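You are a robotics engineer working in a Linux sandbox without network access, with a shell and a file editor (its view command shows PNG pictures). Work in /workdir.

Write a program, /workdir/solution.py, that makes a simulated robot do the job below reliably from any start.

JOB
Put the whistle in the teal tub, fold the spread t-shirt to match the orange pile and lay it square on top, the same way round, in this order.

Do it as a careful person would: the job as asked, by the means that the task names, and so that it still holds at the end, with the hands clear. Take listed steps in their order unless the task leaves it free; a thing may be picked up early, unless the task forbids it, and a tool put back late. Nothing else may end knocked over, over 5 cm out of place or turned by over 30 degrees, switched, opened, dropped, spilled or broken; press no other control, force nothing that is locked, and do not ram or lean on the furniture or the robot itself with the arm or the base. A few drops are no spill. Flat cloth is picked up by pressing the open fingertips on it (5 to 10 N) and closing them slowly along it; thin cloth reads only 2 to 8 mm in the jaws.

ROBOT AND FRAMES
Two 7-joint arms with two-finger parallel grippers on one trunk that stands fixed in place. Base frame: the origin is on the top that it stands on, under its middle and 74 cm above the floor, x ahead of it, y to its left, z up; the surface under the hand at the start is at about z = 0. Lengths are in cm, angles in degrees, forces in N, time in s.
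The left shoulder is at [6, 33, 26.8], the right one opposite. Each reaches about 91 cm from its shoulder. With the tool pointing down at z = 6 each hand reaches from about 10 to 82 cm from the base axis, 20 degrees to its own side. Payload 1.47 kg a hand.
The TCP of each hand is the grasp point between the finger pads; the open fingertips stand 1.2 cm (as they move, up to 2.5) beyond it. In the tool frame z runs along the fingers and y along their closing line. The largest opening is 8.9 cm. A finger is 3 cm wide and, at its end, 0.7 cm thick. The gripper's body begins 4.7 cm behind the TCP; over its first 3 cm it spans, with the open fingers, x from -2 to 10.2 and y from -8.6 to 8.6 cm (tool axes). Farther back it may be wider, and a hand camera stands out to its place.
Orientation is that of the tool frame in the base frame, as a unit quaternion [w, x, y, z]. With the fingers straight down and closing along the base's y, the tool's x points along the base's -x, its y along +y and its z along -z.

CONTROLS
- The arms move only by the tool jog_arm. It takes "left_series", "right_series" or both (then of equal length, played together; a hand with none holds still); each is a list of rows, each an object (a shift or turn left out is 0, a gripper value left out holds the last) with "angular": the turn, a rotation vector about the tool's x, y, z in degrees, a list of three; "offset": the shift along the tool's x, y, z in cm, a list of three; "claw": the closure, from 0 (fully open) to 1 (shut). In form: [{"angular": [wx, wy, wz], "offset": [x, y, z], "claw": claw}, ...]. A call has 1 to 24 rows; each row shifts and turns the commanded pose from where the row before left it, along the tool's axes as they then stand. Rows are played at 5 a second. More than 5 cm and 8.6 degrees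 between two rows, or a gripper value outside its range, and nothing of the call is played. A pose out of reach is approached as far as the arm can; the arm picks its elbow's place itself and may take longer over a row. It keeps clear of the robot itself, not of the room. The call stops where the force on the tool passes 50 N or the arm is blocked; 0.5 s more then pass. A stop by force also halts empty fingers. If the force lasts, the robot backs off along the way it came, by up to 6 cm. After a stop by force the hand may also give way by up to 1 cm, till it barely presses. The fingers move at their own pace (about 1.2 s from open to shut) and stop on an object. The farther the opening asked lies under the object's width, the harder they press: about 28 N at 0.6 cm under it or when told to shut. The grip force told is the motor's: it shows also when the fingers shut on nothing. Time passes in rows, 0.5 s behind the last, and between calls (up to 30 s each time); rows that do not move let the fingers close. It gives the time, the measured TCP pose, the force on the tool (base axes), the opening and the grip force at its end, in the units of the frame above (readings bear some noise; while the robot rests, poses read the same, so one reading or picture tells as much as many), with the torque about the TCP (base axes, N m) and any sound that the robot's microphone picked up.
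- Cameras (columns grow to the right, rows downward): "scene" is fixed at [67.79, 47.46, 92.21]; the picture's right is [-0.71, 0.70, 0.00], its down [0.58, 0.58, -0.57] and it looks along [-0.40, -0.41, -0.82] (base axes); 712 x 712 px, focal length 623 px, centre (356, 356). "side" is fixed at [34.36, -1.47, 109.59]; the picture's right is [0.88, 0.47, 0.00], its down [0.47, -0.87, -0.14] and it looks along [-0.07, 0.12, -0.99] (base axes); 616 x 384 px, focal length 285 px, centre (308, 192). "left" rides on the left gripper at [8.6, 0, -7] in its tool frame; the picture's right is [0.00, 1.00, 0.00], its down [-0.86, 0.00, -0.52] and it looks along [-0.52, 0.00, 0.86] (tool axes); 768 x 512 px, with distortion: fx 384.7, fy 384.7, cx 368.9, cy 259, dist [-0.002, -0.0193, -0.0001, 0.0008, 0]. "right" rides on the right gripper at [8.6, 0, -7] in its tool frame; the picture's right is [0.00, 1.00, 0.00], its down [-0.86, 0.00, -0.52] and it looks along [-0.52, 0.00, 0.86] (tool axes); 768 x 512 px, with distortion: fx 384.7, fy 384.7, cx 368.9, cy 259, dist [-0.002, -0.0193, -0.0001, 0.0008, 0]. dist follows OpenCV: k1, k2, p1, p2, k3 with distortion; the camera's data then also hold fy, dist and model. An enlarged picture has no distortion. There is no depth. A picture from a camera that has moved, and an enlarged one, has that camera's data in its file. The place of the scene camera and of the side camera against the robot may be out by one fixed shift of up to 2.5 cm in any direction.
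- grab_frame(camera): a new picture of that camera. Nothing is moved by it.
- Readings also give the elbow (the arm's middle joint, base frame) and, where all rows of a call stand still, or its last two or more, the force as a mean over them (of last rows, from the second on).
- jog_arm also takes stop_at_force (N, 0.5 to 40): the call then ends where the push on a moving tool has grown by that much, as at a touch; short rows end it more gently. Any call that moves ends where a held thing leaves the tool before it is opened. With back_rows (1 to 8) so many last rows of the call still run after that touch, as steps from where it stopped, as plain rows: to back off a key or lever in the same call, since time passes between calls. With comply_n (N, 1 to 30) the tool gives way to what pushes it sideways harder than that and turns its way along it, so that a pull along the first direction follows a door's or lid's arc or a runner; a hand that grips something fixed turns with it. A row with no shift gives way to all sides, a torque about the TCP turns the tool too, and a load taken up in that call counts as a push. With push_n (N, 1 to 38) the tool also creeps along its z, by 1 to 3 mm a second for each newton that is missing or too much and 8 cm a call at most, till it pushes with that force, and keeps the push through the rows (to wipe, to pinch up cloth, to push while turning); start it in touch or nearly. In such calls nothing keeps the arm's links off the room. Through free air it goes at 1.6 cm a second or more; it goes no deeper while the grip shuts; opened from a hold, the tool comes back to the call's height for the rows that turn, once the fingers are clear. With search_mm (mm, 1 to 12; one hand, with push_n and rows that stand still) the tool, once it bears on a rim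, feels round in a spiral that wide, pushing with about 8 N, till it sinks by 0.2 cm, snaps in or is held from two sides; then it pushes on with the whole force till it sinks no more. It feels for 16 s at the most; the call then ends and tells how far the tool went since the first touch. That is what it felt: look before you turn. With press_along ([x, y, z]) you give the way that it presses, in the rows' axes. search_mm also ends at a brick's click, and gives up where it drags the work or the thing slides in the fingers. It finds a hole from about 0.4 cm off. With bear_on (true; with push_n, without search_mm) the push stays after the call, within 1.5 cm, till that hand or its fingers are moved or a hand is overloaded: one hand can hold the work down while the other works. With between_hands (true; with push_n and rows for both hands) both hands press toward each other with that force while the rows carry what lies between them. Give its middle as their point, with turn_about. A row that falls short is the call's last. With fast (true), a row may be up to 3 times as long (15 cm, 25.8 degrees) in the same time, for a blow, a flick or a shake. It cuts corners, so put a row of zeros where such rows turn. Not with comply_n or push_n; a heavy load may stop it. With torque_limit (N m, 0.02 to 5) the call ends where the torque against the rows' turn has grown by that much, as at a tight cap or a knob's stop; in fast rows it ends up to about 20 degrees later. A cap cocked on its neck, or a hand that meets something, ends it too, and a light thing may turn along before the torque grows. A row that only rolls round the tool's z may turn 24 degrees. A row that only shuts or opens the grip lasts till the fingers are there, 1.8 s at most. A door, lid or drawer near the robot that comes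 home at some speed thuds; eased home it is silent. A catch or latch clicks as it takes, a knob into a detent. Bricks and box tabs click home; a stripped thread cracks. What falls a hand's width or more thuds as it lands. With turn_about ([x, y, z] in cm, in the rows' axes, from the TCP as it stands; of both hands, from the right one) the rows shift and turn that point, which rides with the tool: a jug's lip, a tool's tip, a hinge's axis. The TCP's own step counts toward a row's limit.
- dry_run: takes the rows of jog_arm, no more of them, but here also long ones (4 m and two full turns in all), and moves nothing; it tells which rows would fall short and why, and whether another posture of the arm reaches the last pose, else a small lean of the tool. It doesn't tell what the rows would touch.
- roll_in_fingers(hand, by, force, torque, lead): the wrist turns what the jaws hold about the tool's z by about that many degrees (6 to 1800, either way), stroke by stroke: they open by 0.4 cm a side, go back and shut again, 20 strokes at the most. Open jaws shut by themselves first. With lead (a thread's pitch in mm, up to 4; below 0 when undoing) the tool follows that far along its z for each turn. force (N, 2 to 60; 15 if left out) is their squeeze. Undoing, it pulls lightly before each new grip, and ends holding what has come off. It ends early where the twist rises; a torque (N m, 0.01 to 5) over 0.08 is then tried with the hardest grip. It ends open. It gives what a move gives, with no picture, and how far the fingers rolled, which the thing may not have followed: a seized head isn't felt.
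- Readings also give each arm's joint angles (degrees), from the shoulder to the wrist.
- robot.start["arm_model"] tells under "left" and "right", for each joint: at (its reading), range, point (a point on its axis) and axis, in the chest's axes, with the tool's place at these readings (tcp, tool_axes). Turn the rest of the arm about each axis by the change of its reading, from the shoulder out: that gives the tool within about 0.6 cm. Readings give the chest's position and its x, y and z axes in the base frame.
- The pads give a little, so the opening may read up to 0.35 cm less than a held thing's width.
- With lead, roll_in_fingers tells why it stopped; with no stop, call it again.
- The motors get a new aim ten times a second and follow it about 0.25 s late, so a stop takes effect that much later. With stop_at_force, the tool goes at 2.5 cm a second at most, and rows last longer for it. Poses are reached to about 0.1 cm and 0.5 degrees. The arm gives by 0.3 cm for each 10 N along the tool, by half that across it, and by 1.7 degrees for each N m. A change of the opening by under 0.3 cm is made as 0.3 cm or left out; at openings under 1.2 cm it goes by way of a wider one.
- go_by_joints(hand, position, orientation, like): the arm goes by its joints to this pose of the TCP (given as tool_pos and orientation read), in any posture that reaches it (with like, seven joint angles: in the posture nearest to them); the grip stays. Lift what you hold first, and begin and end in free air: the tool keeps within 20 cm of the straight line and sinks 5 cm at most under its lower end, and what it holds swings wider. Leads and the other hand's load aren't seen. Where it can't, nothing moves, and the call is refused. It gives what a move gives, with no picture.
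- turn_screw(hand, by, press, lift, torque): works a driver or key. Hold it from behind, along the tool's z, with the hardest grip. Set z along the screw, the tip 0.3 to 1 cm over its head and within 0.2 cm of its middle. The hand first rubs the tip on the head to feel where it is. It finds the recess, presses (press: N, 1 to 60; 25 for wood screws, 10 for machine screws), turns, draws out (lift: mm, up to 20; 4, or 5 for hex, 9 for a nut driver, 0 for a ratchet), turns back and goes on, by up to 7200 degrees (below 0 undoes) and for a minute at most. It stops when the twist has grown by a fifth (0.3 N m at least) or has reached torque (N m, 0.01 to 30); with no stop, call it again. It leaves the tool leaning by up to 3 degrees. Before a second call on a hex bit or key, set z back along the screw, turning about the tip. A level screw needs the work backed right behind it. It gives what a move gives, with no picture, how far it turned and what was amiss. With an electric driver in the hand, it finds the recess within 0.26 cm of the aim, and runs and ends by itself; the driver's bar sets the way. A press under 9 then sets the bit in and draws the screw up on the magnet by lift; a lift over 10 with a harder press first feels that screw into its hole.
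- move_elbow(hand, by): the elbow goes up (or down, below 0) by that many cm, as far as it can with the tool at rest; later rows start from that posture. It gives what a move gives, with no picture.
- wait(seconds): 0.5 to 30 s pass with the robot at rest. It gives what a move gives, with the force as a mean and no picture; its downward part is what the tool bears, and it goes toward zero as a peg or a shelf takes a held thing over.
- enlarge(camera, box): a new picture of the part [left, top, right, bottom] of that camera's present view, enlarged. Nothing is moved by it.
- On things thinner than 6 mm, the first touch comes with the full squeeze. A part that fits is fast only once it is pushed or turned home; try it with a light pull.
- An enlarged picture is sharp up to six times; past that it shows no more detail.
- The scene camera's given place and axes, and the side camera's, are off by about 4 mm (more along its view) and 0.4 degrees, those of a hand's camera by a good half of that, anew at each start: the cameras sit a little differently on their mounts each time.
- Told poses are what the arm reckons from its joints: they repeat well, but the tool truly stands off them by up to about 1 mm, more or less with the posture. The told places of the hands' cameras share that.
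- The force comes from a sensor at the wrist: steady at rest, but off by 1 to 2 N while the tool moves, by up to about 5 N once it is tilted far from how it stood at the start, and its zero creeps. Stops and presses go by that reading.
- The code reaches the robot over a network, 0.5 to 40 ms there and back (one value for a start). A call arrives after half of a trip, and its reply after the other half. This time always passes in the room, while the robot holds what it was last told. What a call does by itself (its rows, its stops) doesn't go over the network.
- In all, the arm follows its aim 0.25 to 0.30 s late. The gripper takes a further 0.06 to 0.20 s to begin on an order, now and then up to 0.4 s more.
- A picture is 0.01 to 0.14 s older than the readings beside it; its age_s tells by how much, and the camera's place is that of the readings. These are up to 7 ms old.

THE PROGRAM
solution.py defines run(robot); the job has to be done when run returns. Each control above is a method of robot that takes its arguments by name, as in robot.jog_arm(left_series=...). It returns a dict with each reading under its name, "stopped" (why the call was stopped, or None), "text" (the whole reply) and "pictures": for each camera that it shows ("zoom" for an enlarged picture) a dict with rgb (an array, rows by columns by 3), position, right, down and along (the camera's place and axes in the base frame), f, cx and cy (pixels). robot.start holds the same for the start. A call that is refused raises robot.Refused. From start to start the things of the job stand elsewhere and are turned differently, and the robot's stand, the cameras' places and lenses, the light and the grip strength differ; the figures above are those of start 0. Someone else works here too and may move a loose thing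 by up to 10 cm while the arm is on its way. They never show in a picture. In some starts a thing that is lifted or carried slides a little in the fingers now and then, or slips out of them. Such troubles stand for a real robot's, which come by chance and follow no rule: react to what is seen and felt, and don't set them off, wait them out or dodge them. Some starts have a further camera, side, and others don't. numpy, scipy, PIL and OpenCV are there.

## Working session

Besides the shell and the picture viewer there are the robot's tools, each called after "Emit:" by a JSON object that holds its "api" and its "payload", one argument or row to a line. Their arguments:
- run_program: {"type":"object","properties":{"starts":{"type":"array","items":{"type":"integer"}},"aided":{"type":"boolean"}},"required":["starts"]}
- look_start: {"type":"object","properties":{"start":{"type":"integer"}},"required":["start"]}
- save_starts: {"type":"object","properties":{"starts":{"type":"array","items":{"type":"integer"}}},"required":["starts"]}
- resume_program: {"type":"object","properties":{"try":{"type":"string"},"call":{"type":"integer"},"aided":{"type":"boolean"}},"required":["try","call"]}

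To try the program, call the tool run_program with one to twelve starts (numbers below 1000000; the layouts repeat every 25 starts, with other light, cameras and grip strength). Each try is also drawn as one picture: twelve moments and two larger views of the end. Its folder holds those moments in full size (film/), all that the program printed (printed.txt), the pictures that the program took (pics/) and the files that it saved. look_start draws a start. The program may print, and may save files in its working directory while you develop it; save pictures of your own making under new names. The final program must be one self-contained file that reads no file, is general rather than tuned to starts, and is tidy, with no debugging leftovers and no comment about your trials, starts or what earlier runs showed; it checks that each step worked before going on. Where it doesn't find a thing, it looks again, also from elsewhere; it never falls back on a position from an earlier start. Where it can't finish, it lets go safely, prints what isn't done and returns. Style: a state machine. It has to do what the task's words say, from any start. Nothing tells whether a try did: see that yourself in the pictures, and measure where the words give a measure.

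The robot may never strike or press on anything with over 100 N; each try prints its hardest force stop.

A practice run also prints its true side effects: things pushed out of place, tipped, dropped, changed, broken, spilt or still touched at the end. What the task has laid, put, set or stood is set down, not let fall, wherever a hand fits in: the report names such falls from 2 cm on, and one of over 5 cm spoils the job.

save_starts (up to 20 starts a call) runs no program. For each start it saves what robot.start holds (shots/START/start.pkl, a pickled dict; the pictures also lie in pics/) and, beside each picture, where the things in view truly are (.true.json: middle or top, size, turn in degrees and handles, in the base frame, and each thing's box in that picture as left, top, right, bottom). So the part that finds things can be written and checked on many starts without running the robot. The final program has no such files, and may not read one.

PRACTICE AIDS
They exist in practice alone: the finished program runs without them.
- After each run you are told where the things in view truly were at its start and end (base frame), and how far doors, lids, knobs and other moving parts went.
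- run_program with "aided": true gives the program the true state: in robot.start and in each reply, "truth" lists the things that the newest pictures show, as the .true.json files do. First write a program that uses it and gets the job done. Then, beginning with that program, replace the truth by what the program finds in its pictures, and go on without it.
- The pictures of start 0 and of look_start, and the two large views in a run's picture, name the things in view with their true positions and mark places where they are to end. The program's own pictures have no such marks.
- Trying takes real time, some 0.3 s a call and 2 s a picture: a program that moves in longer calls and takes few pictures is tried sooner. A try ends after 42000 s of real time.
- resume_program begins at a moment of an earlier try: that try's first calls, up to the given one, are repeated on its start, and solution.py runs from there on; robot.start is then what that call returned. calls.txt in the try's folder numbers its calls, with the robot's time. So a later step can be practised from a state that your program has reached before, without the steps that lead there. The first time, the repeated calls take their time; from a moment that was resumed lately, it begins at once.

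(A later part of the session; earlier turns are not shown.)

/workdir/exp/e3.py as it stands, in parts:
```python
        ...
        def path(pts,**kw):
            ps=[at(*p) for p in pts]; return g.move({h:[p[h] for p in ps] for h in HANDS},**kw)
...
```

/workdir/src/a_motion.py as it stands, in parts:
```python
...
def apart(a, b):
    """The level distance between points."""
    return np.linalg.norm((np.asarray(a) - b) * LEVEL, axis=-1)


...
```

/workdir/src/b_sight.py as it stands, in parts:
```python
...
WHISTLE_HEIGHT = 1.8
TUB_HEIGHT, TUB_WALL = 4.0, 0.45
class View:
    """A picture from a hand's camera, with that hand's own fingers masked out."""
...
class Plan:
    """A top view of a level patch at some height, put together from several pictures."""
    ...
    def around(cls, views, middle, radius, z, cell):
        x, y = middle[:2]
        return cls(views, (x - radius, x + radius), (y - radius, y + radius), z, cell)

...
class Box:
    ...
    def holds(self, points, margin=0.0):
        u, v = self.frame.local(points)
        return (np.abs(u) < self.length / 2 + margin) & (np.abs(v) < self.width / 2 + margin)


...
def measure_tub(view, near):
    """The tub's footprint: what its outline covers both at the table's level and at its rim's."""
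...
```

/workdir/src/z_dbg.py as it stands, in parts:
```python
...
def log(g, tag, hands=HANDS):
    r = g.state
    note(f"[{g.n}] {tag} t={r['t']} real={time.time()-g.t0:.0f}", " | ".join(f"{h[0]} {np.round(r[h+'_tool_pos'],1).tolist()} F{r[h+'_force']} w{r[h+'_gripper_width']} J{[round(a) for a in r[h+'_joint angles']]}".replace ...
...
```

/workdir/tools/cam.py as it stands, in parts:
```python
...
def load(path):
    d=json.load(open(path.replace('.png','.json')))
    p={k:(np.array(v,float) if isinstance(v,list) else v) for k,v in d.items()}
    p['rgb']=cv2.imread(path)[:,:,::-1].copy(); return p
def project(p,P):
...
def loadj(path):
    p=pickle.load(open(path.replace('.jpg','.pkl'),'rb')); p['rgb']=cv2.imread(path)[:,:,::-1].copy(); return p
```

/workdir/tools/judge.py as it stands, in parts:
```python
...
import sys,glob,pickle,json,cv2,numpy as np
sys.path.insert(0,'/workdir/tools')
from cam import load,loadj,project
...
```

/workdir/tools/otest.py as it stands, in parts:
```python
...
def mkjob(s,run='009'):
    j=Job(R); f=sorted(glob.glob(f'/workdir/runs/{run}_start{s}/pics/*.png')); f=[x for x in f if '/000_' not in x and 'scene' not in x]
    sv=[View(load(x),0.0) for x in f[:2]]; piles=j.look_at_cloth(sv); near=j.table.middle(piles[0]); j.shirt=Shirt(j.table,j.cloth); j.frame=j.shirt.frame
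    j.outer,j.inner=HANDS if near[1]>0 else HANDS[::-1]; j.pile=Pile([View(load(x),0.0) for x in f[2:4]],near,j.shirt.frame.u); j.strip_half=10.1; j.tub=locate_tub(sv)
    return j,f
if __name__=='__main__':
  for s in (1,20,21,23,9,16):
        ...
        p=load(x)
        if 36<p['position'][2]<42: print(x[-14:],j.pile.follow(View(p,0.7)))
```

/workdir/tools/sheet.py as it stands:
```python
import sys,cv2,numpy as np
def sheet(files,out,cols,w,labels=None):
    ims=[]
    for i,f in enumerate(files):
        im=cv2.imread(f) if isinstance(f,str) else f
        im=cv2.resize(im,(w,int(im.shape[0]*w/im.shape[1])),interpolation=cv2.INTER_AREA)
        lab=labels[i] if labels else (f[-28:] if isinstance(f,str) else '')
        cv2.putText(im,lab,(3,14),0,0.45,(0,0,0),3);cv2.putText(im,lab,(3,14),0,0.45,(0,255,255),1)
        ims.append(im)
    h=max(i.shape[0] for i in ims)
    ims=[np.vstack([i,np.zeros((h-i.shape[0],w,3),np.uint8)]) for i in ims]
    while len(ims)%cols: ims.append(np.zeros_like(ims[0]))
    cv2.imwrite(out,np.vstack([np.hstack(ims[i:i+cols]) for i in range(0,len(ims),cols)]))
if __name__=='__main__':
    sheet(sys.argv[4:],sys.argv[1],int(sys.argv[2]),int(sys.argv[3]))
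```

```bash
cd /workdir; python3 tools/judge.py 013 309 300 302 304 305 306 307 308 310 311; for s in 309 300 302 304 305 306 307 308 310 311; do echo $s $(grep -E 'stack|^free|black' runs/013_start$s/log.txt | cut -c1-100); done; echo; tail -12 runs/013_start316/log.txt | cut -c1-200; tail -8 runs/013_start312/log.txt | cut -c1-230; grep -h '!!' runs/013*/log.txt | grep -v 'as much as was asked' | cut -c1-200
```

```text
309 black in tub 9.95 free [19.71, 28.44, 0.0] [0.0, 1.0, 0.0] [19.8, 25.0, 0.0] 4.0 black in tub 13.33 free [20.19, 29.8, 0.0] [-0.14, 0.99, 0.0] [20.6, 26.4, 0.0] 4.15 black in tub 15.22 stack 2.8 0.72 0.95 -1.8 1.15
300 black in tub 6.02 stack 3.0 0.6 0.4 -0.33 0.85
302 black in tub 11.46 stack 3.4 0.94 0.13 -1.09 0.38
304 black in tub 11.25 free [20.9, 28.4, 0.0] [-0.04, 1.0, 0.0] [21.0, 25.0, 0.0] 4.24 black in tub 12.71 stack 3.1 0.5 0.62 -0.86 1.67
305 black in tub 4.59 stack 3.0 0.72 0.17 0.37 0.32
306 black in tub 5.81 stack 2.9 0.29 0.76 -2.39 0.68
307 black in tub 11.06 stack 3.0 1.31 0.81 -1.31 0.02
308 black in tub 5.97 stack 2.7 0.81 0.16 -0.39 0.61
310 black in tub 7.88 stack 2.9 1.13 0.32 -1.58 -0.0
311 black in tub 14.27 stack 3.0 0.84 0.08 -0.86 1.5

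close right (0, 0) [36.85, 26.43, 0.0] 33.46 False
[20] grasp t=29.4 real=219 r [37.1,26.6,3.0] F[-0.2,0.3,0.3] w2.16 J[61,54,2,70,-2,57,30]
[21] PUT_IN_TUB t=30.6 real=229 l [26.0,52.0,45.0] F[0.1,0.0,-0.1] w0.0 J[-44,-33,0,110,0,103,1] | r [37.1,26.5,13.8] F[0.2,-0.3,-0.5] w2.16 J[61,46,2,64,-2,70,30]
tub [39.8, -58.19, 0.0] 103.39 12.15 7.5
!! stopped in row 13 (right hand): the force on the tool changed by as much as was asked; the commanded pose now lies on the row's line, as far along as the tool got []
!! miss 0.77
[26] down t=37.9 real=291 r [39.4,-58.3,3.4] F[-0.1,-0.2,0.6] w2.16 J[-34,12,-3,140,1,29,-36]
  aimed [39.36, -58.3, 3.42]
[28] CHECK_TUB t=41.1 real=313 l [26.0,52.0,45.0] F[0.0,-0.1,0.0] w0.0 J[-44,-33,0,110,0,103,1] | r [39.3,-58.3,14.3] F[0.1,-0.2,0.1] w3.03 J[-34,-3,-3,135,0,48,-35]
black in tub 0.63
black in tub 1.06
[32] FIND_WHISTLE t=43.2 real=329 l [26.0,52.0,45.0] F[0.0,-0.2,0.0] w0.0 J[-44,-33,0,110,0,103,1] | r [39.3,-58.3,28.3] F[-0.1,0.3,-0.1] w3.03 J[-33,-12,-4,120,-1,72,-35]
!! None ['left hand out of reach, approached as far as the arm can: row 9 (row 9: the arm is stretched; short by 0.7 cm and 0.0 degrees)']
!! miss 23.7
[79] side laid t=112.1 real=2333 l [61.5,-9.4,19.6] F[-0.3,0.3,-0.3] w0.41 J[37,67,4,18,-4,96,40] | r [17.5,-12.5,20.2] F[0.7,0.0,-0.7] w0.43 J[36,-53,21,160,18,72,42]
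[81] MEASURE_SHIRT t=115.9 real=2387 l [60.6,7.7,16.4] F[0.2,0.1,0.2] w2.0 J[24,29,2,89,-1,63,28] | r [17.0,5.2,16.4] F[0.0,0.1,-0.4] w1.97 J[25,-13,48,137,12,52,62]
folded [13.26, -8.82, 0.0] -1.2 top 0.41 [[-6.1, -8.4, -7.3, -7.2, -6.7, -6.6, -6.1, -5.6, -5.3, -4.8], [-1.6, 7.7, 8.0, 8.1, 4.6, 4.9, 5.2, 5.5, 5.8, 5.7]]
[86] PINCH_STRIP t=122.5 real=2418 l [38.0,23.0,45.0] F[0.5,-0.1,-0.2] w0.0 J[24,-40,0,122,-9,78,23] | r [38.0,-23.0,45.0] F[-0.2,-0.1,-0.2] w0.0 J[22,-40,1,122,-8,78,23]
!! refused right [38.8, -13.0, 16.9] [0.02, 0.77, 0.64] [0.01, 0.64, -0.77]
!! refused right [38.8, -13.0, 16.9] [0.02, 0.77, 0.64] [0.01, 0.64, -0.77]
!! miss 0.7
!! miss 0.75
!! miss 0.71
!! refused right [35.4, -12.6, 14.3] [0.38, -0.59, 0.71] [0.38, -0.59, -0.71]
!! miss 0.81
!! None ['left hand out of reach, approached as far as the arm can: row 9 (row 9: the arm is stretched; short by 0.7 cm and 0.0 degrees)']
!! miss 23.7
!! refused right [38.8, -13.0, 16.9] [0.02, 0.77, 0.64] [0.01, 0.64, -0.77]
!! refused right [38.8, -13.0, 16.9] [0.02, 0.77, 0.64] [0.01, 0.64, -0.77]
!! miss 0.77
```

View /workdir/view/j.png

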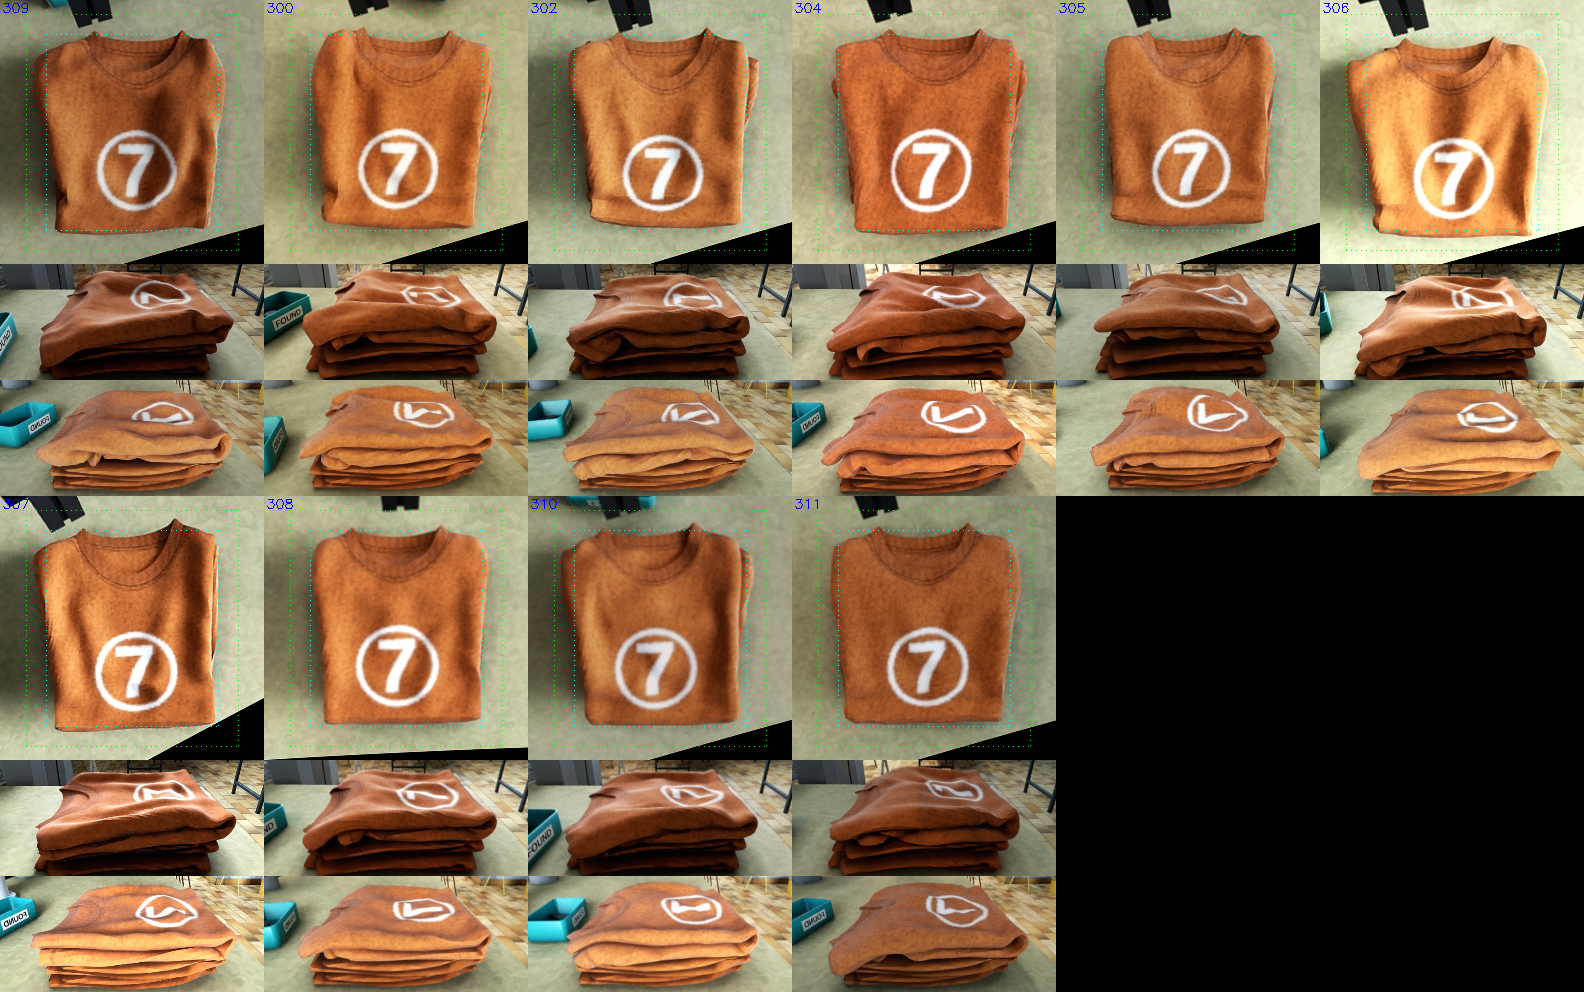

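```bash
cd /workdir; ls runs/013_start316/pics | grep png | tr '\n' ' '; cat > tools/hang.py <<'E'
"""hang.py RUN tag starts : crop of scene shot about the pile"""
import sys,glob,pickle,cv2,numpy as np
sys.path.insert(0,'/workdir/tools')
from cam import loadj,project
run,tag=sys.argv[1:3]; T=[]
for s in sys.argv[3:]:
    d=f'/workdir/runs/{run}_start{s}'; P=pickle.load(open(d+'/pile.pkl','rb'))
    p=loadj(sorted(glob.glob(d+f'/s_*_{tag}_scene.jpg'))[-1])
    a,b=project(p,np.array(P['origin'])+[-4,0,17]); a,b=int(a),int(b)
    im=cv2.copyMakeBorder(p['rgb'],200,200,200,200,0)[b+100:b+300,a+100:a+300,::-1]
    im=cv2.resize(im,(320,320),interpolation=cv2.INTER_CUBIC); cv2.putText(im,s,(2,14),0,.5,(0,255,255),1); T.append(im)
while len(T)%5: T.append(T[0]*0)
cv2.imwrite('/workdir/view/h.png',np.vstack([np.hstack(T[i:i+5]) for i in range(0,len(T),5)]))
E
python3 tools/hang.py 013 over 309 300 302 304 305 306 307 308 310 311
```

```text
000_left.png 000_right.png 000_scene.png 000_side.png 005_left.png 006_right.png 009_right.png 011_right.png 013_left.png 014_right.png 020_right.png 029_right.png 036_right.png 038_right.png 043_left.png 044_right.png 048_left.png 049_right.png 053_left.png 054_right.png 
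```

View /workdir/view/h.png

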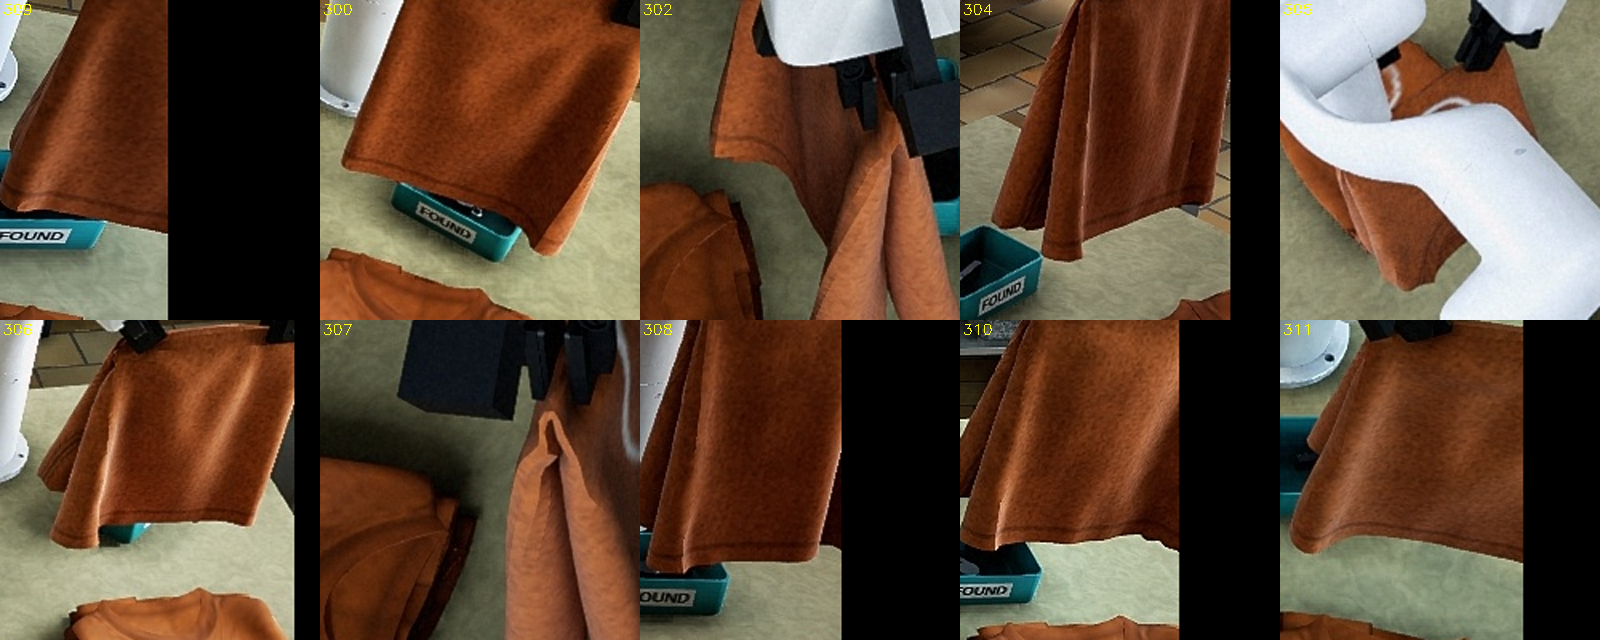

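```bash
cd /workdir; cat > tools/tab.py <<'E'
import sys,glob,re,numpy as np
for d in sum([sorted(glob.glob(f'/workdir/runs/{r}_*start*')) for r in sys.argv[1:]],[]):
    try: L=open(d+'/log.txt').read().split('\n')
    except: continue
    f=[l for l in L if l.startswith('folded')]; st=[l for l in L if l.startswith('stack')]; sp=[l for l in L if 'strip pinch' in l]; la=[l for l in L if l.startswith('laying')]
    if not st: continue
    a,b=eval(f[-1][f[-1].index('[['):]); n=min(len(a),len(b)); w=np.abs(a[:n])+np.abs(b[:n])
    s=[float(x) for x in st[-1].split()[1:]]
    print(d[-12:], 'first','+' if a[0]>0 else '-', 'w',w[[0,n//2,-1]].round(1), 'jaws',re.findall(r' w([\d.]+)',sp[-1]), 'short',la[-1].split()[1], 'len',round(s[1]+s[2],1),'in',-s[3],'out',s[4],'sum',round(s[4]-s[3],1), [l for l in L if l.startswith('layout')])
E
python3 tools/tab.py 010 011 013; python3 tools/sheet.py view/a.png 2 640 runs/013_start316/pics/036_right.png runs/013_start316/pics/038_right.png
```

```text
010_start103 first + w [21.  20.4 20.2] jaws ['0.71', '0.67'] short 0.0 len 1.1 in 2.54 out -0.43 sum 2.1 []
010_start109 first - w [19.9 20.1 20. ] jaws ['0.68', '0.65'] short 0.0 len 2.1 in 1.83 out 1.35 sum 3.2 []
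010_start115 first + w [19.5 20.6 18.9] jaws ['0.66', '0.66'] short 0.0 len 0.8 in 1.63 out -0.21 sum 1.4 []
010_start117 first - w [21.1 20.6 20.3] jaws ['0.76', '0.61'] short 7.0 len 1.5 in 2.33 out 0.3 sum 2.6 []
010_start120 first - w [20.1 20.2 20.6] jaws ['0.68', '0.64'] short 0.0 len 1.2 in 1.36 out 1.43 sum 2.8 []
010_start222 first - w [20.9 20.5 21.2] jaws ['0.73', '0.64'] short 7.0 len 2.6 in 2.04 out -0.5 sum 1.5 []
011_start203 first + w [18.2 19.1 19.5] jaws ['0.84', '0.72'] short 0.0 len 1.5 in 0.9 out -0.16 sum 0.7 []
011_start209 first - w [17.9 19.3 19.1] jaws ['0.81', '0.52'] short 0.0 len 2.2 in -0.05 out 1.38 sum 1.3 []
011_start215 first + w [18.8 19.7 20.8] jaws ['0.77', '0.63'] short 0.0 len 1.1 in 1.34 out 0.91 sum 2.2 []
011_start217 first - w [18.6 19.  19.4] jaws ['0.73', '0.68'] short 7.5 len 1.4 in 1.35 out 0.86 sum 2.2 []
011_start220 first - w [18.6 19.2 19.6] jaws ['0.77', '0.72'] short 0.0 len 0.7 in 0.62 out 1.13 sum 1.8 []
011_start322 first - w [18.7 19.7 20. ] jaws ['0.77', '0.43'] short 7.25 len 1.9 in 0.9 out 0.47 sum 1.4 []
013_start300 first - w [18.5 19.1 19.7] jaws ['0.75', '0.6'] short 0.0 len 1.0 in 0.33 out 0.85 sum 1.2 []
013_start302 first - w [18.4 18.8 19.3] jaws ['0.76', '0.48'] short 0.0 len 1.1 in 1.09 out 0.38 sum 1.5 []
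013_start304 first - w [18.8 19.4 20. ] jaws ['0.72', '0.72'] short 0.0 len 1.1 in 0.86 out 1.67 sum 2.5 []
013_start305 first - w [18.5 19.2 19.6] jaws ['0.77', '0.59'] short 0.0 len 0.9 in -0.37 out 0.32 sum -0.0 []
013_start306 first + w [19.4 20.  21. ] jaws ['0.76', '0.56'] short 0.0 len 1.1 in 2.39 out 0.68 sum 3.1 []
013_start307 first - w [19.  19.8 20.2] jaws ['0.81', '0.64'] short 7.0 len 2.1 in 1.31 out 0.02 sum 1.3 []
013_start308 first + w [19.3 19.5 20.1] jaws ['0.7', '0.63'] short 0.0 len 1.0 in 0.39 out 0.61 sum 1.0 []
013_start309 first - w [19.5 19.5 19.5] jaws ['0.75', '0.6'] short 0.0 len 1.7 in 1.8 out 1.15 sum 3.0 []
013_start310 first + w [18.3 19.7 19.5] jaws ['0.72', '0.65'] short 0.0 len 1.4 in 1.58 out -0.0 sum 1.6 []
013_start311 first - w [19.3 19.8 20.3] jaws ['0.76', '0.76'] short 0.0 len 0.9 in 0.86 out 1.5 sum 2.4 []
```

View /workdir/view/a.png

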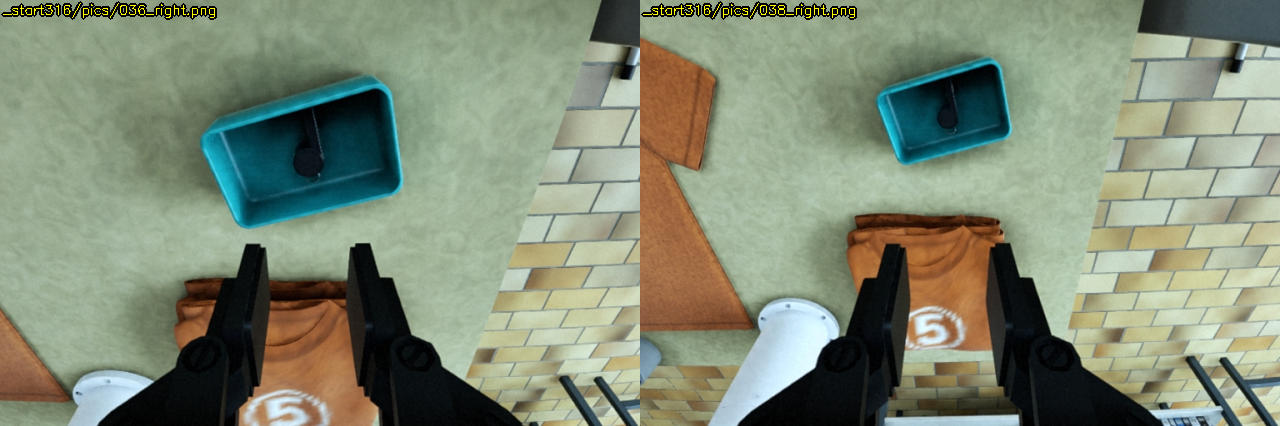

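```bash
cd /workdir; grep -E -A7 '^free' runs/013_start309/log.txt | cut -c1-210; grep -E '^tub|^free' runs/013_start304/log.txt; cat > /tmp/t4.py <<'E'
exec(open('/workdir/tools/otest.py').read().split("if __name__")[0])
data=[]
for d in sorted(glob.glob('/workdir/runs/00[8]_*')+glob.glob('/workdir/runs/01[013]_*')):
    L=open(d+'/log.txt').read().split('\n'); t=[l for l in L if l.startswith('tub [')]
    if not t: continue
    c=np.array(eval(t[-1][4:t[-1].index(']')+1]))
    k=0
    for x in sorted(glob.glob(d+'/pics/*_left.png')+glob.glob(d+'/pics/*_right.png')):
        p=load(x); pos=np.array(p['position']); al=np.array(p['along']); hit=pos+al*(-pos[2]/al[2])
        if '/000_' in x or pos[2]>36 or apart(hit,c)>13 or k>=2: continue
        v=View(p,3.1); tub=measure_tub(v,c)
        if tub is None or apart(tub.middle,c)>1.5: continue
        plan = Plan.around([v], tub.middle, 8, WHISTLE_HEIGHT, 0.1); col,seen=plan.samples[0]
        data.append((d[-3:],k,col,seen&tub.holds(plan.points,-TUB_WALL))); k+=1
pickle.dump(data,open('/tmp/tubs.pkl','wb')); print(len(data))
E
python3 /tmp/t4.py; cat > /tmp/t5.py <<'E'
import pickle,numpy as np,cv2
from scipy import ndimage
D=pickle.load(open('/tmp/tubs.pkl','rb')); T=[]
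for s,k,col,m in D:
    col=cv2.GaussianBlur(col,(0,0),1.5)
    ratio=(col[...,0]+1)/(np.minimum(col[...,1],col[...,2])+6)
    level=np.median(ratio[m])
    b=ndimage.binary_opening(m&(ratio>level+0.3*(1-level))&(col.max(-1)<130),iterations=3)
    print(s,k,round(float(level),2),round(b.sum()*.01,1),end=' | ')
    im=np.uint8(255*(col/255)**.6)[:,:,::-1].copy(); im[b&~ndimage.binary_erosion(b)]=(0,0,255); im=cv2.resize(im[15:-15,15:-15],(110,110)); cv2.putText(im,f'{s}/{k}',(2,10),0,.35,(0,0,0),1); T.append(im)
while len(T)%12: T.append(T[0]*0)
cv2.imwrite('/workdir/view/a.png',np.vstack([np.hstack(T[i:i+12]) for i in range(0,len(T),12)]))
E
python3 /tmp/t5.py
```

```text
free [19.71, 28.44, 0.0] [0.0, 1.0, 0.0] [19.8, 25.0, 0.0] 4.0
     press {'right': (1.0, 3.07)}
     press {'right': (5.2, 3.02)}
[44] drawn t=65.9 real=2034 l [23.5,41.6,5.0] F[-1.1,-7.8,-2.0] w0.0 J[-32,-18,12,167,-1,49,70] | r [19.8,25.1,3.5] F[1.3,7.2,0.7] w0.27 J[50,35,22,117,-57,9,44]
[47] CHECK_TUB t=69.4 real=2158 l [27.4,41.1,16.1] F[-0.2,0.1,-0.2] w0.0 J[-30,-28,12,153,1,73,70] | r [18.5,19.8,14.1] F[0.0,-0.2,-0.1] w3.21 J[26,13,49,131,-30,17,23]
black in tub 13.33
[49] MEASURE_SHIRT t=71.0 real=2168 l [28.0,41.2,17.9] F[-0.3,0.0,-0.3] w0.0 J[-30,-29,12,150,1,77,70] | r [18.5,19.8,14.1] F[0.2,-0.3,-0.1] w3.21 J[26,13,49,131,-30,17,23]
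shirt [7.02, 2.06, 0.0] 1.93 48.49 18.1 27.67
--
free [20.19, 29.8, 0.0] [-0.14, 0.99, 0.0] [20.6, 26.4, 0.0] 4.15
     press {'right': (0.1, 3.13)}
     press {'right': (4.2, 3.05)}
     press {'right': (6.3, 3.04)}
[64] drawn t=96.3 real=2803 l [22.4,43.1,5.5] F[-0.2,-9.7,5.4] w0.0 J[-64,-32,44,171,24,50,-7] | r [20.5,26.6,3.5] F[1.2,7.2,1.4] w0.33 J[105,38,-26,113,58,12,-43]
[67] CHECK_TUB t=99.7 real=2926 l [25.3,42.9,16.4] F[-0.1,0.0,-0.1] w0.0 J[-63,-45,36,157,19,76,-7] | r [19.2,21.2,14.1] F[-0.2,0.2,0.2] w3.24 J[126,17,-48,128,35,18,-26]
black in tub 15.22
[69] MEASURE_SHIRT t=100.4 real=2932 l [25.8,43.0,18.4] F[-0.1,0.0,-0.1] w0.0 J[-63,-45,35,154,18,79,-7] | r [19.4,21.2,14.1] F[0.2,-0.2,0.0] w3.24 J[126,17,-48,128,35,18,-26]
tub [19.47, 35.38, 0.0] 92.94 12.37 7.62
free [20.9, 28.4, 0.0] [-0.04, 1.0, 0.0] [21.0, 25.0, 0.0] 4.24
60
101 0 0.1 0.0 | 101 1 0.16 6.8 | 112 0 0.19 2.9 | 112 1 0.24 11.0 | 116 0 0.1 5.7 | 116 1 0.13 4.5 | 119 0 0.23 5.3 | 119 1 0.25 6.4 | 122 0 0.13 0.0 | 122 1 0.15 6.1 | 124 0 0.15 0.0 | 124 1 0.18 5.6 | 103 0 0.1 0.0 | 103 1 0.14 4.2 | 109 0 0.22 2.7 | 109 1 0.24 7.2 | 115 0 0.11 0.0 | 115 1 0.18 5.0 | 117 0 0.12 0.0 | 117 1 0.16 5.4 | 120 0 0.15 0.0 | 120 1 0.18 5.2 | 222 0 0.13 0.0 | 222 1 0.16 5.9 | 203 0 0.17 0.0 | 203 1 0.2 8.0 | 209 0 0.16 0.0 | 209 1 0.2 7.3 | 215 0 0.12 0.0 | 215 1 0.15 2.1 | 217 0 0.19 0.0 | 217 1 0.22 6.6 | 220 0 0.14 0.0 | 220 1 0.17 5.2 | 322 0 0.14 0.0 | 322 1 0.17 5.0 | 300 0 0.17 0.0 | 300 1 0.17 6.0 | 302 0 0.11 0.0 | 302 1 0.17 6.4 | 304 0 0.35 6.4 | 304 1 0.3 15.4 | 305 0 0.17 0.0 | 305 1 0.19 6.0 | 306 0 0.12 0.6 | 306 1 0.18 5.5 | 307 0 0.11 0.0 | 307 1 0.17 5.9 | 308 0 0.11 2.0 | 308 1 0.14 4.8 | 309 0 0.14 2.6 | 309 1 0.18 5.3 | 310 0 0.11 0.0 | 310 1 0.16 6.9 | 311 0 0.25 23.5 | 311 1 0.28 21.2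 | 312 0 0.17 0.0 | 312 1 0.2 8.2 | 316 0 0.07 1.6 | 316 1 0.08 4.4 | 
```

View /workdir/view/a.png

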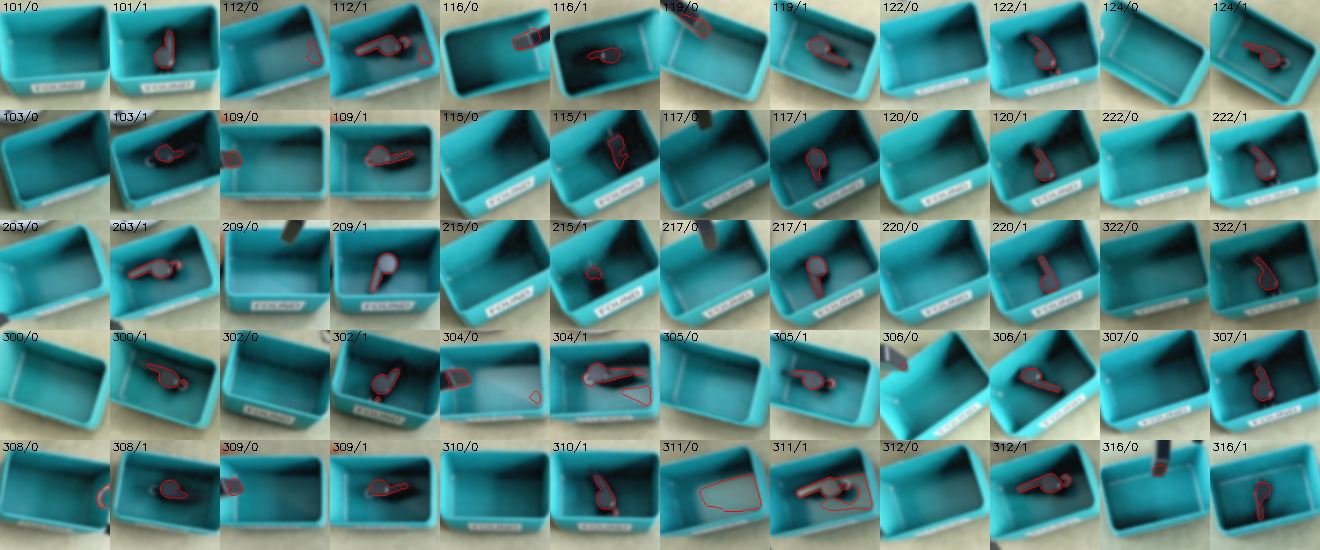

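```bash
cd /workdir; cat > /tmp/t5.py <<'E'
import pickle,numpy as np,cv2
from scipy import ndimage
D=pickle.load(open('/tmp/tubs.pkl','rb'))
for a,c,o in((0.25,0.35,3),(0.22,0.3,3),(0.2,0.25,3)):
  R={0:[],1:[]}
  for s,k,col,m in D:
    col=cv2.GaussianBlur(col,(0,0),1.5); r=col[...,0]; g=np.minimum(col[...,1],col[...,2])
    ratio=(r+1)/(g+6); level=np.median(ratio[m])
    b=ndimage.binary_opening(m&(ratio>level+a*(1-level))&(g-r<c*np.median((g-r)[m]))&(g<130),iterations=o)
    R[k].append((round(b.sum()*.01,1),s))
  print(a,c,[(float(x),s) for x,s in sorted(R[0])[-9:]],'\n   ',[(float(x),s) for x,s in sorted(R[1])[:5]])
E
python3 /tmp/t5.py; python3 tools/sheet.py view/a.png 2 640 $(ls runs/013_start309/pics/*_left.png | sed -n '7,11p' | tail -4); ls runs/013_start309/pics/*_left.png | head -14 | xargs -n1 basename | tr '\n' ' '
```

```text
0.25 0.35 [(0.0, '312'), (0.0, '322'), (0.4, '306'), (1.6, '316'), (1.7, '309'), (2.2, '109'), (4.2, '116'), (4.9, '119'), (4.9, '304')] 
    [(0.2, '209'), (0.9, '302'), (1.6, '307'), (2.4, '215'), (2.4, '306')]
0.22 0.3 [(0.0, '312'), (0.0, '322'), (0.3, '306'), (1.5, '309'), (1.5, '316'), (2.2, '109'), (4.0, '116'), (4.6, '119'), (4.8, '304')] 
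    [(0.0, '209'), (0.0, '302'), (0.0, '307'), (1.1, '306'), (3.1, '215')]
0.2 0.25 [(0.2, '306'), (0.3, '117'), (1.0, '115'), (1.4, '309'), (1.4, '316'), (2.1, '109'), (3.8, '116'), (4.4, '119'), (4.5, '304')] 
    [(0.0, '209'), (0.0, '306'), (0.0, '307'), (0.0, '310'), (0.2, '302')]
000_left.png 005_left.png 008_left.png 011_left.png 013_left.png 020_left.png 029_left.png 036_left.png 041_left.png 060_left.png 065_left.png 085_left.png 090_left.png 108_left.png 
```

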